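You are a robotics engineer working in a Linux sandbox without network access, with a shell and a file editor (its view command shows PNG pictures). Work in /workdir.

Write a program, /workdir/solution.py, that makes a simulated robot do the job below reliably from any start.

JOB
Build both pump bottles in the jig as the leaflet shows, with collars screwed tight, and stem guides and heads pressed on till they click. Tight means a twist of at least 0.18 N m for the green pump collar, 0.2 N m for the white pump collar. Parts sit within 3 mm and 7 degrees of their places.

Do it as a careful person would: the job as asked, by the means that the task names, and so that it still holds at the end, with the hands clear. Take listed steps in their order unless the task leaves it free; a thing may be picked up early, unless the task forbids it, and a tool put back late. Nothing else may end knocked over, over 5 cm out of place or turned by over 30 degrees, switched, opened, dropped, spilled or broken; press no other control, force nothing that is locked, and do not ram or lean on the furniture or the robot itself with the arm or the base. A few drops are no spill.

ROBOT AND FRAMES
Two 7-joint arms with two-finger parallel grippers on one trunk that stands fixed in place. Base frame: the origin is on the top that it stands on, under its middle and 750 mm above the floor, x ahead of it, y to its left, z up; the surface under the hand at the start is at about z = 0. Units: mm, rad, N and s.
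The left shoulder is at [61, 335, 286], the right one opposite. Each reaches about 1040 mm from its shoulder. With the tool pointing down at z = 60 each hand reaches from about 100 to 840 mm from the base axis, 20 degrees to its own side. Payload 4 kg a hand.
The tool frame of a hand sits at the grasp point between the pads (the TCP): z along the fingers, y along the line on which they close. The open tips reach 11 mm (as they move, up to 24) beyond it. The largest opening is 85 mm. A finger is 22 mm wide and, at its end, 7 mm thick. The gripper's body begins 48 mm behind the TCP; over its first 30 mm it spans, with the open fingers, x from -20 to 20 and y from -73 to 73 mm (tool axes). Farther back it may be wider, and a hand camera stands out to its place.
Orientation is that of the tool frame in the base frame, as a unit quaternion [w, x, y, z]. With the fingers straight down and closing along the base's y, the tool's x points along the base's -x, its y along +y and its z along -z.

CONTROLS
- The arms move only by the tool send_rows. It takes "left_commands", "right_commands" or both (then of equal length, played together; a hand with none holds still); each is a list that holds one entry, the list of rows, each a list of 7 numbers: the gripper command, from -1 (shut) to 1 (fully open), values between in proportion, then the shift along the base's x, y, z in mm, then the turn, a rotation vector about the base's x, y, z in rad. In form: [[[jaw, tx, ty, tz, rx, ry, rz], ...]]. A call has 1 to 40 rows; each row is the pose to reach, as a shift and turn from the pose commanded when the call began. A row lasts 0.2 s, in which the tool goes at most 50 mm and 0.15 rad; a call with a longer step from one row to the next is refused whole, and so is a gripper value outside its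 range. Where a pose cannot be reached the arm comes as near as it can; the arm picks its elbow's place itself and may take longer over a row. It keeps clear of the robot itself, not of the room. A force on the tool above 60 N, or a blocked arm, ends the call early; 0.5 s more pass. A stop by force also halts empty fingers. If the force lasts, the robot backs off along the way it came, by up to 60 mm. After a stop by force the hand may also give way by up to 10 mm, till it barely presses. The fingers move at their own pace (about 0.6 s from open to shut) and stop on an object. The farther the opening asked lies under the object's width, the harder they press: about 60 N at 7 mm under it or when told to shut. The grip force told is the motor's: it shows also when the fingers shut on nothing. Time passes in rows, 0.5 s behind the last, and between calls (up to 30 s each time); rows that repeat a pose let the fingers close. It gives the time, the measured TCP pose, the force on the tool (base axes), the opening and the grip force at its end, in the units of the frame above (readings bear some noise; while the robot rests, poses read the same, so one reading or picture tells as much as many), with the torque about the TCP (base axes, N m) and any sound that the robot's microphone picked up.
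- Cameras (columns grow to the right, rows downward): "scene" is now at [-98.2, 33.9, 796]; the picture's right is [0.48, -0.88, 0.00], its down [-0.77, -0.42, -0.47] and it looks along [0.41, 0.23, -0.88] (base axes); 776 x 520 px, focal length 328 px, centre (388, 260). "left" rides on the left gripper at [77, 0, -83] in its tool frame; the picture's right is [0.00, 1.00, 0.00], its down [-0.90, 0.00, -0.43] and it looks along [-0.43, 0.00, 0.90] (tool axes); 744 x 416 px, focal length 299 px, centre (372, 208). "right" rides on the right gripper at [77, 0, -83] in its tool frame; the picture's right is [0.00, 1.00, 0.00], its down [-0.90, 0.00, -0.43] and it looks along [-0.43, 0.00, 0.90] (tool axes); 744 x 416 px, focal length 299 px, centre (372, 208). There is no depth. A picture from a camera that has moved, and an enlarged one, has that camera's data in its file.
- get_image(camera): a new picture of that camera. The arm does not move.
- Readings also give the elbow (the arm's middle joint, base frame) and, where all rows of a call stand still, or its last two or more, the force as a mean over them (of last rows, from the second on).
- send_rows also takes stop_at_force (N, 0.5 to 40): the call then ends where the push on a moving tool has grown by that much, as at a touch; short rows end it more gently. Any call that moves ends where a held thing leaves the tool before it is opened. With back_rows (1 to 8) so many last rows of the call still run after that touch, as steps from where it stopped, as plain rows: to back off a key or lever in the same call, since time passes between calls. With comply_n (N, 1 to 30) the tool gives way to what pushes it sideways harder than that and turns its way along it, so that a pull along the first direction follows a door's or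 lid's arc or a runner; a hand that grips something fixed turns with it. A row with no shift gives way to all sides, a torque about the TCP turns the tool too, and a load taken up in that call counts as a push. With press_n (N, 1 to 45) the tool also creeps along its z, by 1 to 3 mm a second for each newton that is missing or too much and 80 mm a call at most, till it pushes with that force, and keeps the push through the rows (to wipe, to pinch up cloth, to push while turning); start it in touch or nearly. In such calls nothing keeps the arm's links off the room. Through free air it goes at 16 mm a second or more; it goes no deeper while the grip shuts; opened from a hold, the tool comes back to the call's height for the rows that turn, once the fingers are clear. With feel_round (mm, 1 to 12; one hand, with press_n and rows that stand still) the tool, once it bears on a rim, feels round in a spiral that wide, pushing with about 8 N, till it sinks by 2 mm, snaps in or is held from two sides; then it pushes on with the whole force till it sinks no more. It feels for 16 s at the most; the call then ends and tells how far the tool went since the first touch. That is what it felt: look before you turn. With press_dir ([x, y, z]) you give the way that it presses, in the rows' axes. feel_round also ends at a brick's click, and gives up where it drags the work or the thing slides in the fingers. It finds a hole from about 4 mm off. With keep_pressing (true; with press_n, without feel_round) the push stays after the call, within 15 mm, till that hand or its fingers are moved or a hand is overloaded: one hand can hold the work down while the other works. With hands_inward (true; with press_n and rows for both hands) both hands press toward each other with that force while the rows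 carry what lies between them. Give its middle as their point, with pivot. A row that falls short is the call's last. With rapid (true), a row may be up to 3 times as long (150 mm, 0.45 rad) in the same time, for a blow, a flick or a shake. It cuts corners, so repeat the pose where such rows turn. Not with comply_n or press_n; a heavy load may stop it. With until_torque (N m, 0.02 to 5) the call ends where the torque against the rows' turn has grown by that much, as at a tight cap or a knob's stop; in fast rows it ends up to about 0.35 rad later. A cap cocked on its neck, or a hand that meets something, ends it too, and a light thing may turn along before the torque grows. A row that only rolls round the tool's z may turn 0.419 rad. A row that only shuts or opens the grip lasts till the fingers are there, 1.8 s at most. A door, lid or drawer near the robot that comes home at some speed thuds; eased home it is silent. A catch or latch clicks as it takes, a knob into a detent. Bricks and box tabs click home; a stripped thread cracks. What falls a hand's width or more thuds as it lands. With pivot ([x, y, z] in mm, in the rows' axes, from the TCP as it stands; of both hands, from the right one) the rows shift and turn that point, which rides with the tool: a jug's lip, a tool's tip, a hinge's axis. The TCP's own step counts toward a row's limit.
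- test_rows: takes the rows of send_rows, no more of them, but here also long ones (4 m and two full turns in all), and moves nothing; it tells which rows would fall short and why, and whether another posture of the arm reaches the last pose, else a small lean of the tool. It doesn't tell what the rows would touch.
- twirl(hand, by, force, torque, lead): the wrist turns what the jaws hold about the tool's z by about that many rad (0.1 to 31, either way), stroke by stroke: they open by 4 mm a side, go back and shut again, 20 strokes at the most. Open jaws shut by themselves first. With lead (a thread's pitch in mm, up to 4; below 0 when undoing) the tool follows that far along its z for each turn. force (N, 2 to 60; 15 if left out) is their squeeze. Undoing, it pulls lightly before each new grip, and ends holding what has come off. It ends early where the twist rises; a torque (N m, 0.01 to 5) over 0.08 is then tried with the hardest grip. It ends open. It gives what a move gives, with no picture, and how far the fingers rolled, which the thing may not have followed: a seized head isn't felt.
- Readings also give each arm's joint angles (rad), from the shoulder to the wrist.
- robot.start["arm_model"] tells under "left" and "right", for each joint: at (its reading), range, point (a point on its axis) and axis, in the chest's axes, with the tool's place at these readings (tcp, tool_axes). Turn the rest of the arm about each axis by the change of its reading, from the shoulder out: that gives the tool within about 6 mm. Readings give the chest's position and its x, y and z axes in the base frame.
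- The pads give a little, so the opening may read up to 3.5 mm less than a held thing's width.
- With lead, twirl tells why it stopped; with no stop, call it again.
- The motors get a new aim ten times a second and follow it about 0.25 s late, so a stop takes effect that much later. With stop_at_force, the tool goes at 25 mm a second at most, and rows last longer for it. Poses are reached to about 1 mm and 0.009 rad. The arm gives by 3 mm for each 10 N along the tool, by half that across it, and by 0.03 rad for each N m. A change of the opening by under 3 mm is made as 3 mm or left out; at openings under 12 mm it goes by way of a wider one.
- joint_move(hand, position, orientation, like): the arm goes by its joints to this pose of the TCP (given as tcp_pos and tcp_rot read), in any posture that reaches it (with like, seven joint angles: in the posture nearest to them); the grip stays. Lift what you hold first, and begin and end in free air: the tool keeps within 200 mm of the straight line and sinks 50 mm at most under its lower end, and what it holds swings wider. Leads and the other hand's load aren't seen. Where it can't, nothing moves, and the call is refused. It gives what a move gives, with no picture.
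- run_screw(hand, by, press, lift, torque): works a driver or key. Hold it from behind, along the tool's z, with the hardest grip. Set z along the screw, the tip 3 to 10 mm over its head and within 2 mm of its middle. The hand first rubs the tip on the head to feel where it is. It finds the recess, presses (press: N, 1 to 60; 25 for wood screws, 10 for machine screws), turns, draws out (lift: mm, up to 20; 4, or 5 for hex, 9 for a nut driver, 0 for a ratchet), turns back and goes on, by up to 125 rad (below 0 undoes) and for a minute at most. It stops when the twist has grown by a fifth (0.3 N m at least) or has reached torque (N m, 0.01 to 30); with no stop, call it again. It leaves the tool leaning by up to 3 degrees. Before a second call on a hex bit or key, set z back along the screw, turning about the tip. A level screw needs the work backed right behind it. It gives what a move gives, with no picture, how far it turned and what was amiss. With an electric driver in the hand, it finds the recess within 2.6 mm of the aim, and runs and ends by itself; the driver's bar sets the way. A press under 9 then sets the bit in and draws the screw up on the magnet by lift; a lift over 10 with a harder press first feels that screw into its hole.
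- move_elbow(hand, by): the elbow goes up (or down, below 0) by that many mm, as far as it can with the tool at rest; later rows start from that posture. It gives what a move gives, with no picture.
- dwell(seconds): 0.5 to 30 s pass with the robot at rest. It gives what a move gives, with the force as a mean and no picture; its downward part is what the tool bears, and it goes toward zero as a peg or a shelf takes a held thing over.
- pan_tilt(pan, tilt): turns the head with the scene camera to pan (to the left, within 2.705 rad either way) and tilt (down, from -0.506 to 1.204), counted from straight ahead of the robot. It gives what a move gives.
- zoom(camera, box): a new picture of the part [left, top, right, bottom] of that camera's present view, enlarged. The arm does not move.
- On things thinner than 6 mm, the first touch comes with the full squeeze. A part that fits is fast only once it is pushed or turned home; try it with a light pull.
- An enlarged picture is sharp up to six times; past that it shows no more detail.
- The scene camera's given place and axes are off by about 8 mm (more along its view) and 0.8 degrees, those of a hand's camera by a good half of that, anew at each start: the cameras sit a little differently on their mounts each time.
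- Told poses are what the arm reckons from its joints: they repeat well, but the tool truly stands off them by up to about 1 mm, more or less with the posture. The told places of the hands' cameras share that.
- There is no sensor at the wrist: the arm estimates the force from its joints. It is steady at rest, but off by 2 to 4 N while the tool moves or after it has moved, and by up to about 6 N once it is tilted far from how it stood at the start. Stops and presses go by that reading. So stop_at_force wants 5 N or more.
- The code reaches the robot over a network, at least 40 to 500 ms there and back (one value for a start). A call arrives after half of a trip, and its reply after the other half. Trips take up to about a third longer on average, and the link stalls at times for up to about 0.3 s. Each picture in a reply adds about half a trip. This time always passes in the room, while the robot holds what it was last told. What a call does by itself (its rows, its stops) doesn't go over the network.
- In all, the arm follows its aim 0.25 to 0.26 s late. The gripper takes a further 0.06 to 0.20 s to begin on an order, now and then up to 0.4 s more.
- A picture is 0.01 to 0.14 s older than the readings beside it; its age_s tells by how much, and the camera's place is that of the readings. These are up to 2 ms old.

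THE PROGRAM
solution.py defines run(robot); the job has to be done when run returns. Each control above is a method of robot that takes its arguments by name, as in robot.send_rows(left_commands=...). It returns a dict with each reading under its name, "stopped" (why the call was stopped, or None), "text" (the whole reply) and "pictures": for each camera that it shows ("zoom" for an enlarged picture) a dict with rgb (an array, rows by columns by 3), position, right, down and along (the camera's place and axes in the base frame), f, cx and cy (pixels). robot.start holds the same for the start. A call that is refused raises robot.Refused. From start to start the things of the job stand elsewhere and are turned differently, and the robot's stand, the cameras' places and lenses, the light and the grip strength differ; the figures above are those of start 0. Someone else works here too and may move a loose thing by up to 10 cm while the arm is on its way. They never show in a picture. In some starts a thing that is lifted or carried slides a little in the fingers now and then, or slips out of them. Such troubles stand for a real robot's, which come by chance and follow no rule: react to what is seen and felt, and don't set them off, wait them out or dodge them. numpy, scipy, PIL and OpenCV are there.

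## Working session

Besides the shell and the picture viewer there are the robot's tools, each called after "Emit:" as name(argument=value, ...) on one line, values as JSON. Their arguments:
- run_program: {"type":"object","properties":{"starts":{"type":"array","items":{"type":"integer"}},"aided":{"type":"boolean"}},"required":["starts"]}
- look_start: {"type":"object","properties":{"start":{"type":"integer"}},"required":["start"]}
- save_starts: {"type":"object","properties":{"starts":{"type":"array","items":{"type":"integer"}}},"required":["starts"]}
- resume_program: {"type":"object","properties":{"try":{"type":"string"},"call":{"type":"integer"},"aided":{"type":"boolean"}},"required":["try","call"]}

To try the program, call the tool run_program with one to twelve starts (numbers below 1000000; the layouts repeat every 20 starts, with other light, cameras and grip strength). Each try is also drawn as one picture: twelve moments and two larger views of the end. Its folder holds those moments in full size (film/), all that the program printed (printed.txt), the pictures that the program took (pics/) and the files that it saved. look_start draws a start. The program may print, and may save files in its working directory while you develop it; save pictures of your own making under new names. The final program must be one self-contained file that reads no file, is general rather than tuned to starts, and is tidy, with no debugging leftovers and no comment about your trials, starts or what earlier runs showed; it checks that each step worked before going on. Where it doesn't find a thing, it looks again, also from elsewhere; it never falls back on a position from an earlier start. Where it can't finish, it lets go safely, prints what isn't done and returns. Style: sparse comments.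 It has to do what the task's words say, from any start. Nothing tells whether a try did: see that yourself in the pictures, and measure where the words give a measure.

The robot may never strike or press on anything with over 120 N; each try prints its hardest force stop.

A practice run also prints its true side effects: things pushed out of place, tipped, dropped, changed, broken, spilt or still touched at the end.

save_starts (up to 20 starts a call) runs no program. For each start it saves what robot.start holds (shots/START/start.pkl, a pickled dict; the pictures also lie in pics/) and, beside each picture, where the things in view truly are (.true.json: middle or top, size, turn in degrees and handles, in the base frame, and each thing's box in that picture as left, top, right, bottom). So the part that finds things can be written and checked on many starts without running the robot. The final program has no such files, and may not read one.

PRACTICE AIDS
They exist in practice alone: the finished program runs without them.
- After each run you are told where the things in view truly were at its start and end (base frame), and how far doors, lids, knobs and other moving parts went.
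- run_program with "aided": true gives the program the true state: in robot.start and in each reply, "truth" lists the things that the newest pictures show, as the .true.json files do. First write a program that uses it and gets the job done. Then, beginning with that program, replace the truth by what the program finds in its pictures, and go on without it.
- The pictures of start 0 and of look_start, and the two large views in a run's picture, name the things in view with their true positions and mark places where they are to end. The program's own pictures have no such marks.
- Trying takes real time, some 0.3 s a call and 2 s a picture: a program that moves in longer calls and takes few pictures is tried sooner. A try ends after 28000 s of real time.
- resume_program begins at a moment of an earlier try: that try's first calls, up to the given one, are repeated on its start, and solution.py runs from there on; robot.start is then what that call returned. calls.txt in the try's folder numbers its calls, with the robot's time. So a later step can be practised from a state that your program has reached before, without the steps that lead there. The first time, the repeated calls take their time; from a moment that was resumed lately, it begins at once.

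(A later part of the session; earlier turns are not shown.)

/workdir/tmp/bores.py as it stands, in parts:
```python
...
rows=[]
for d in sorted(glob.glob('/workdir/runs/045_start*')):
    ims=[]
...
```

View /workdir/tmp/a.png

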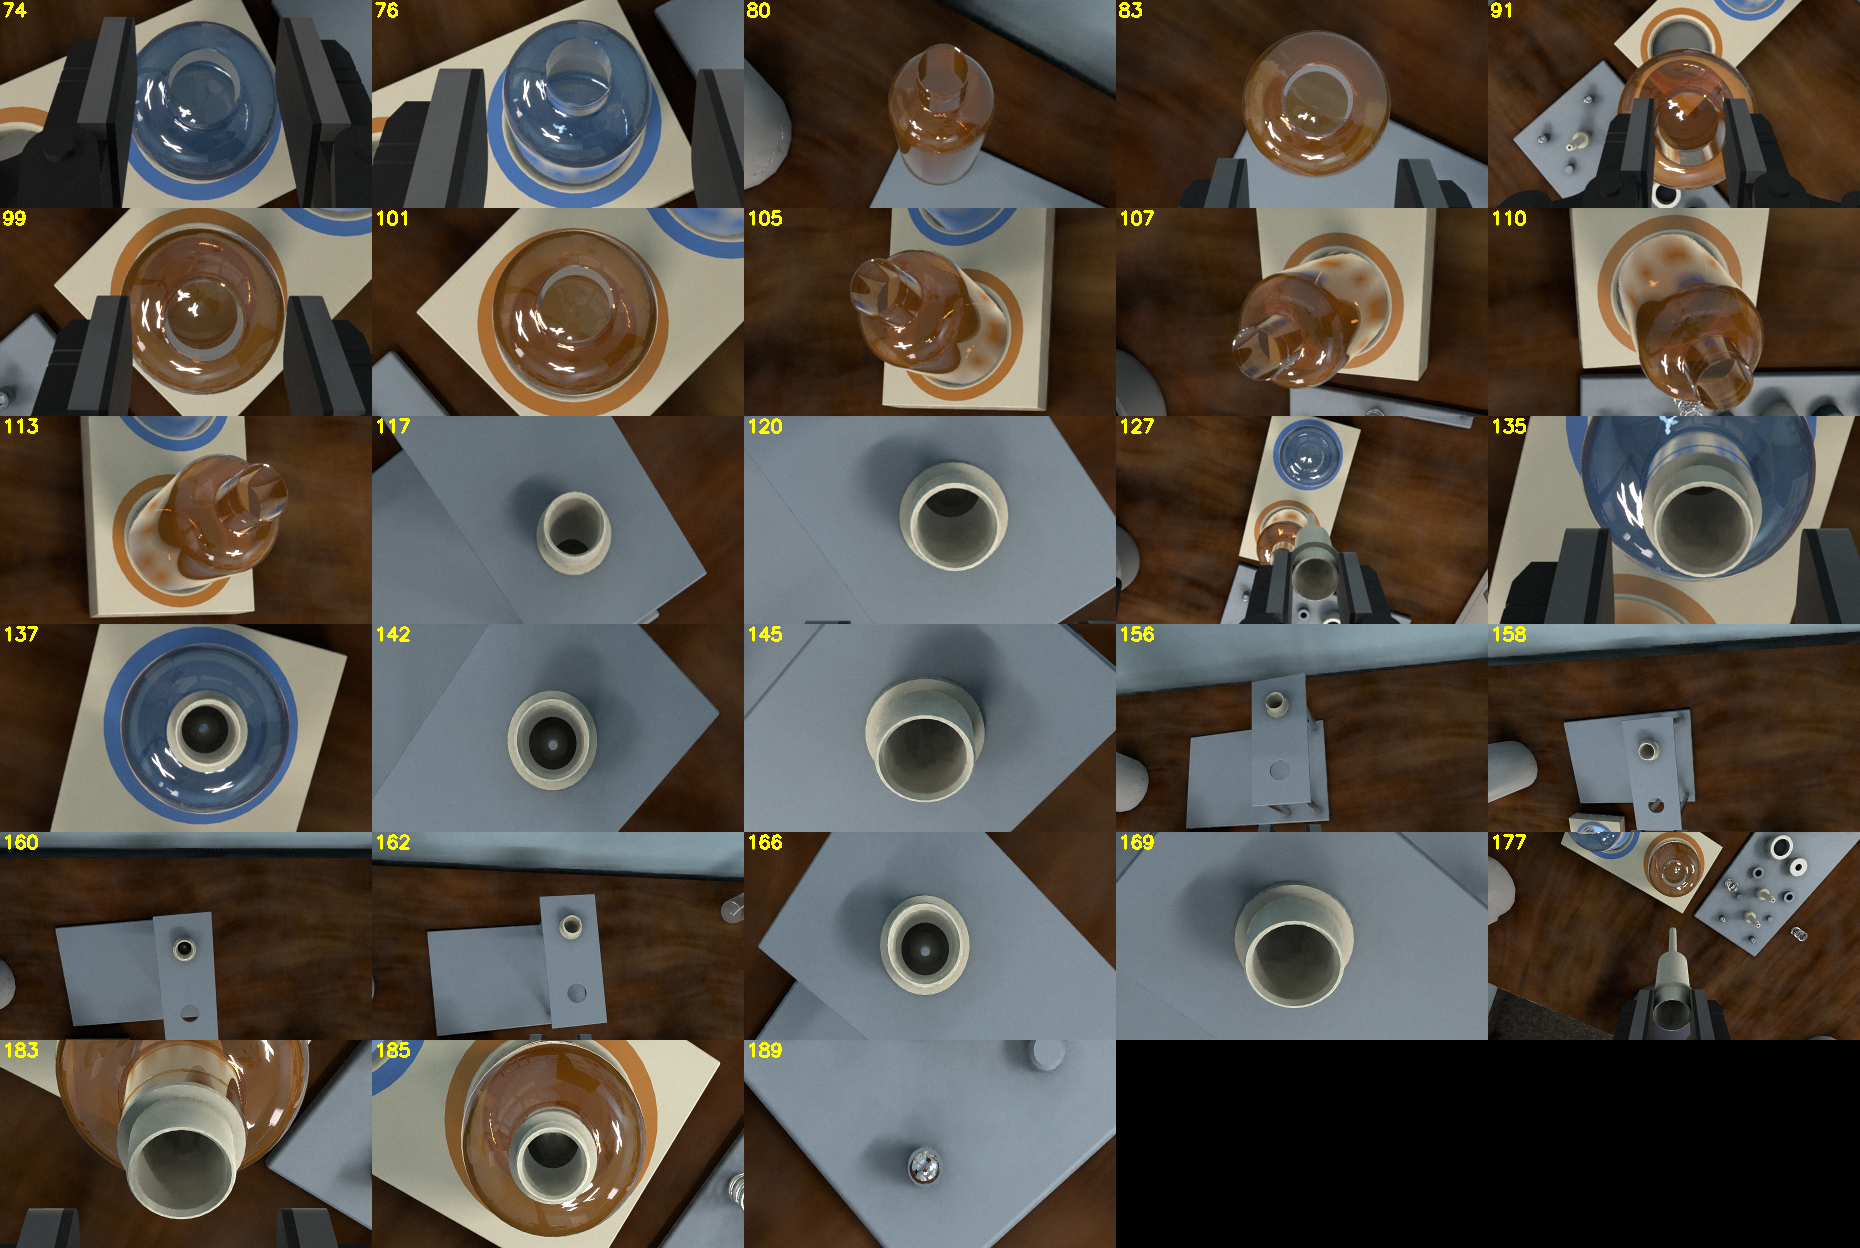

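View /workdir/tmp/b.png

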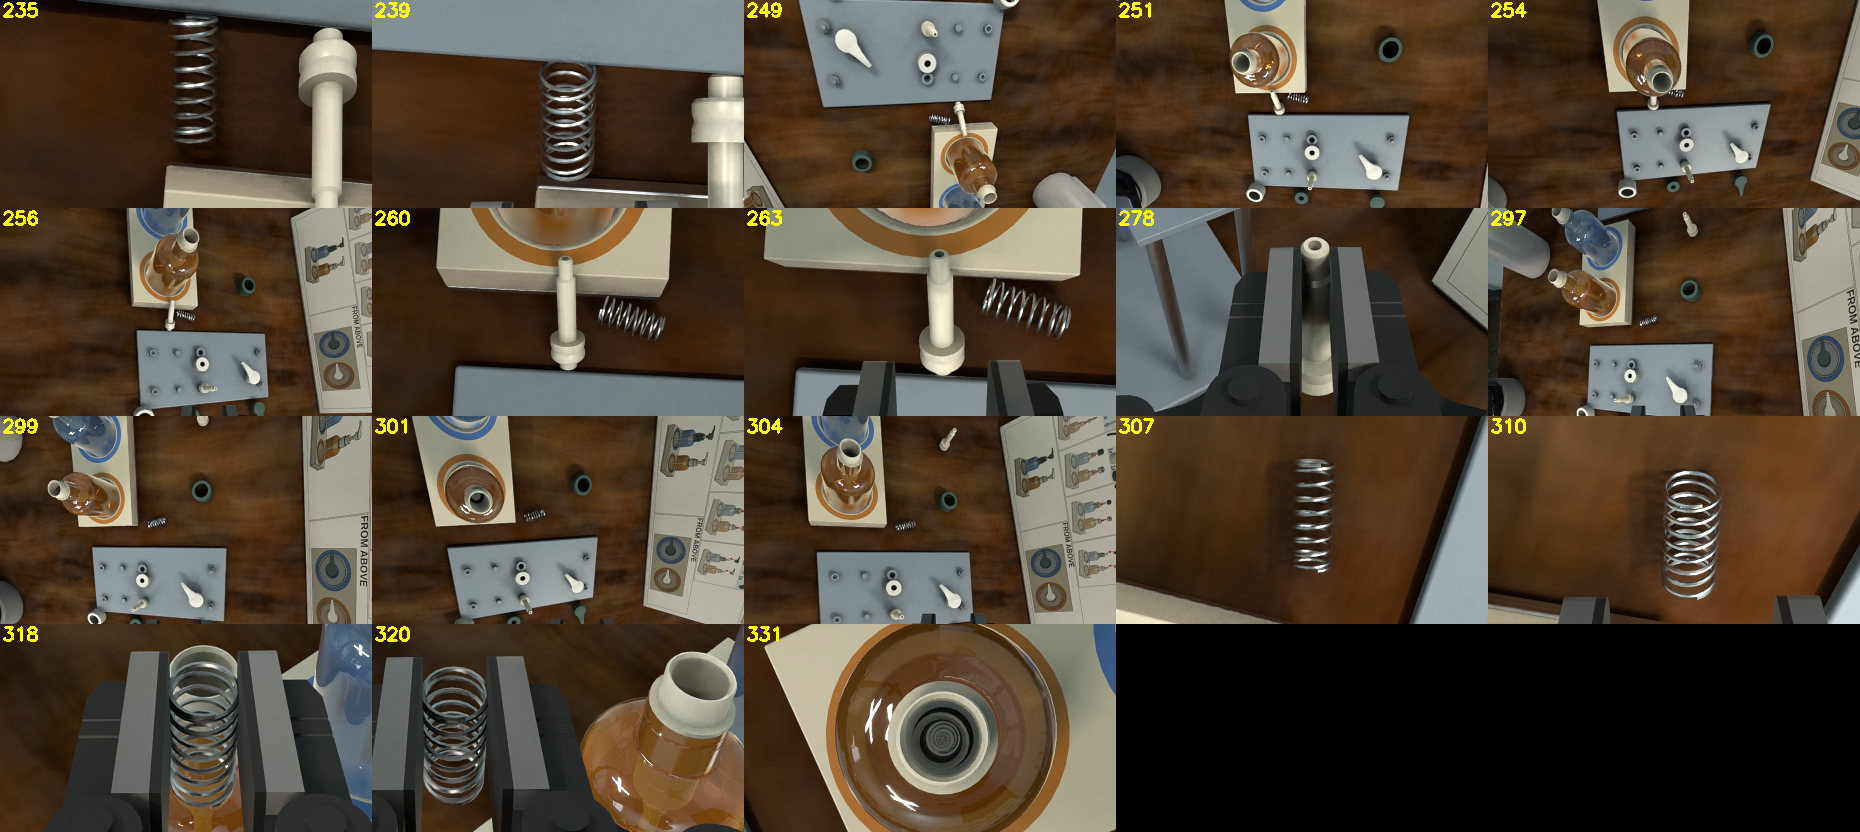

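```bash
cd /workdir; sed -n 112,130p runs/045_start585/calls.txt | tr '\n' ';'; echo; sed -n 200,216p runs/045_start588/calls.txt | tr '\n' ';'
```

```text
112 303.9 s send_rows;113 305.1 s send_rows;114 305.1 s zoom;115 306.8 s send_rows;116 306.8 s zoom;117 313.5 s joint_move;118 315.1 s send_rows;119 317.5 s joint_move;120 317.6 s zoom;121 319.0 s send_rows;122 320.0 s send_rows;123 320.0 s zoom;124 321.2 s send_rows;125 324.2 s send_rows;126 325.4 s send_rows;127 326.6 s send_rows;128 327.7 s dwell;129 328.8 s dwell;130 330.1 s send_rows;
200 465.1 s send_rows;201 467.3 s joint_move;202 467.4 s zoom;203 478.8 s send_rows;204 487.8 s joint_move;205 487.8 s zoom;206 489.3 s send_rows;207 490.9 s send_rows;208 490.9 s zoom;209 492.1 s send_rows;210 495.0 s send_rows;211 496.4 s send_rows;212 497.7 s send_rows;213 498.8 s dwell;214 499.8 s dwell;215 501.0 s send_rows;216 502.7 s send_rows;
```

```bash
cd /workdir; python3 - <<'E'
import glob,cv2,numpy as np
ims=[]
for d in sorted(glob.glob('runs/045_start*')):
    im=cv2.imread(sorted(glob.glob(d+'/film/*.png'))[-1]); h,w=im.shape[:2]
    im=cv2.resize(im[int(.1*h):int(.72*h),int(.2*w):int(.75*w)],(470,354),interpolation=cv2.INTER_CUBIC); im=cv2.convertScaleAbs(im,alpha=1.3)
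    cv2.putText(im,d[-3:],(4,20),0,.7,(0,255,255),2); ims.append(im)
cv2.imwrite('tmp/a.png',np.vstack([np.hstack(ims[i:i+4]) for i in (0,4,8)]))
E
cmp solution.py dev/solution_045.py && echo "solution.py is the build that ran"
```

```text
solution.py is the build that ran
```

View /workdir/tmp/a.png

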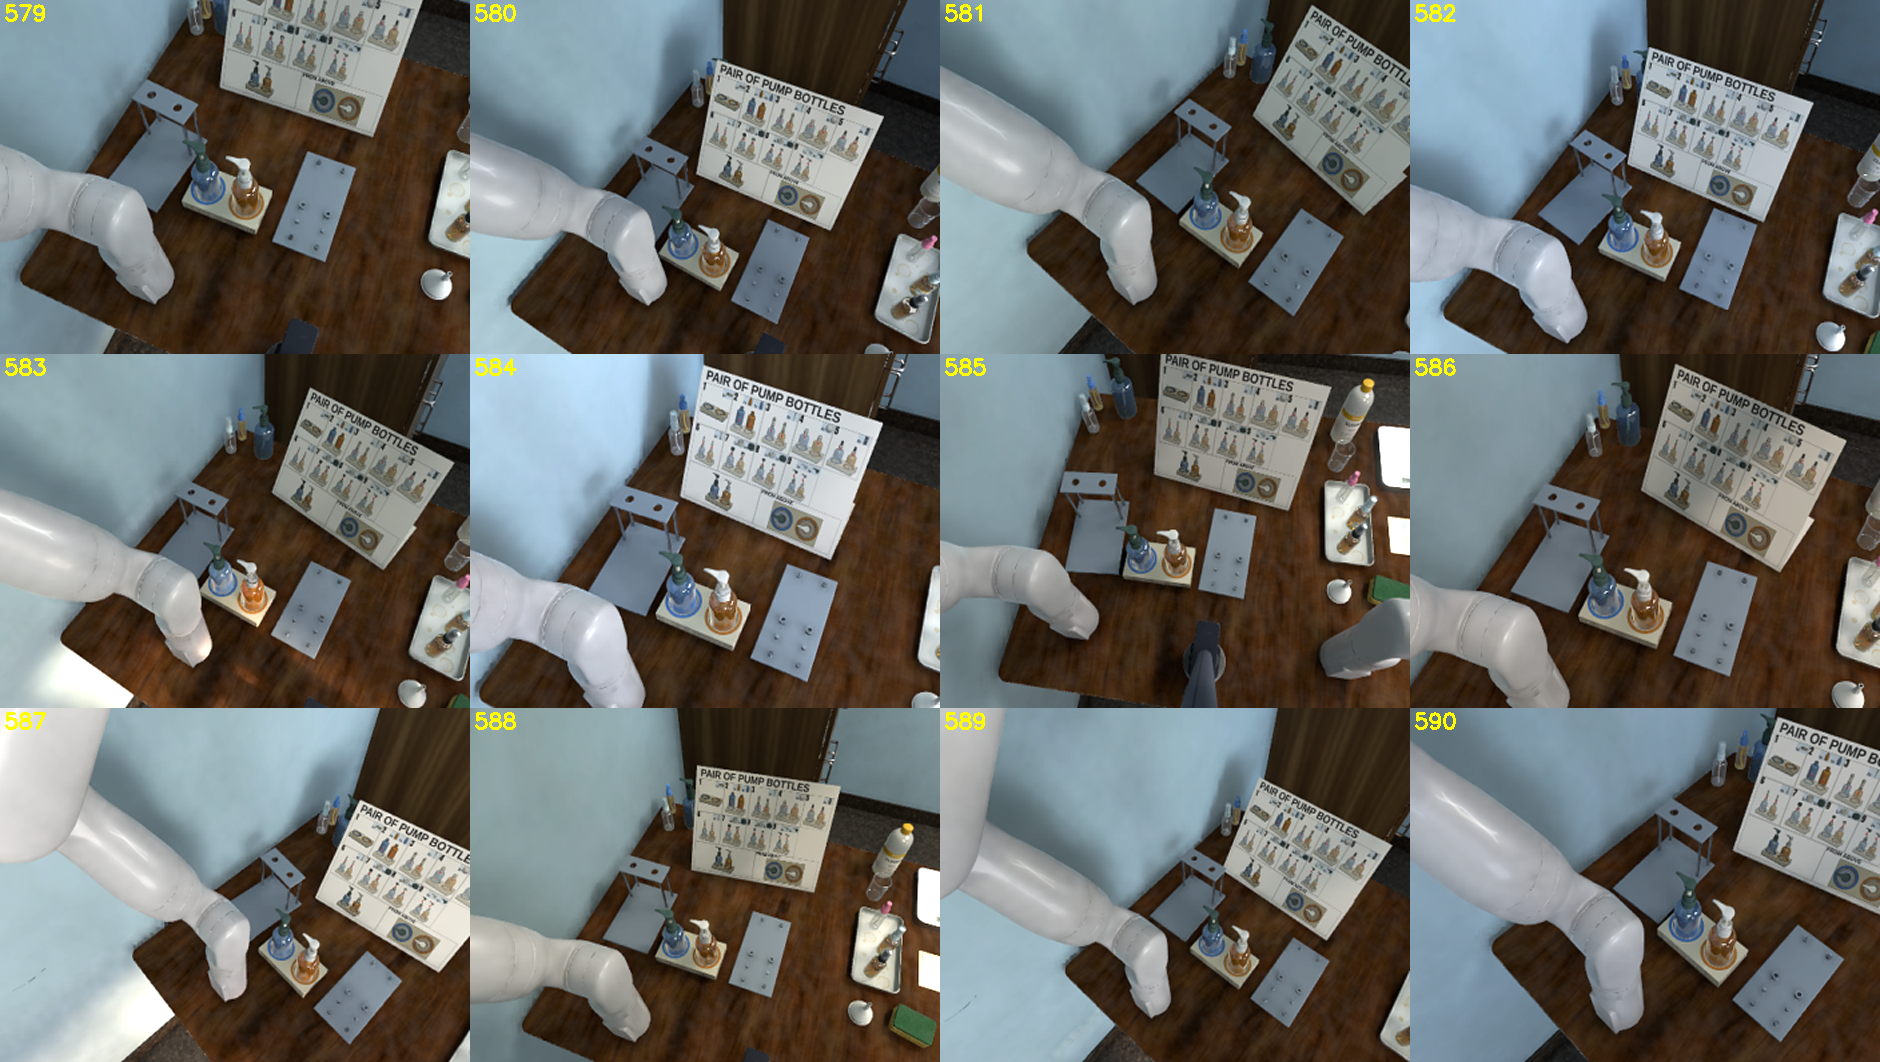

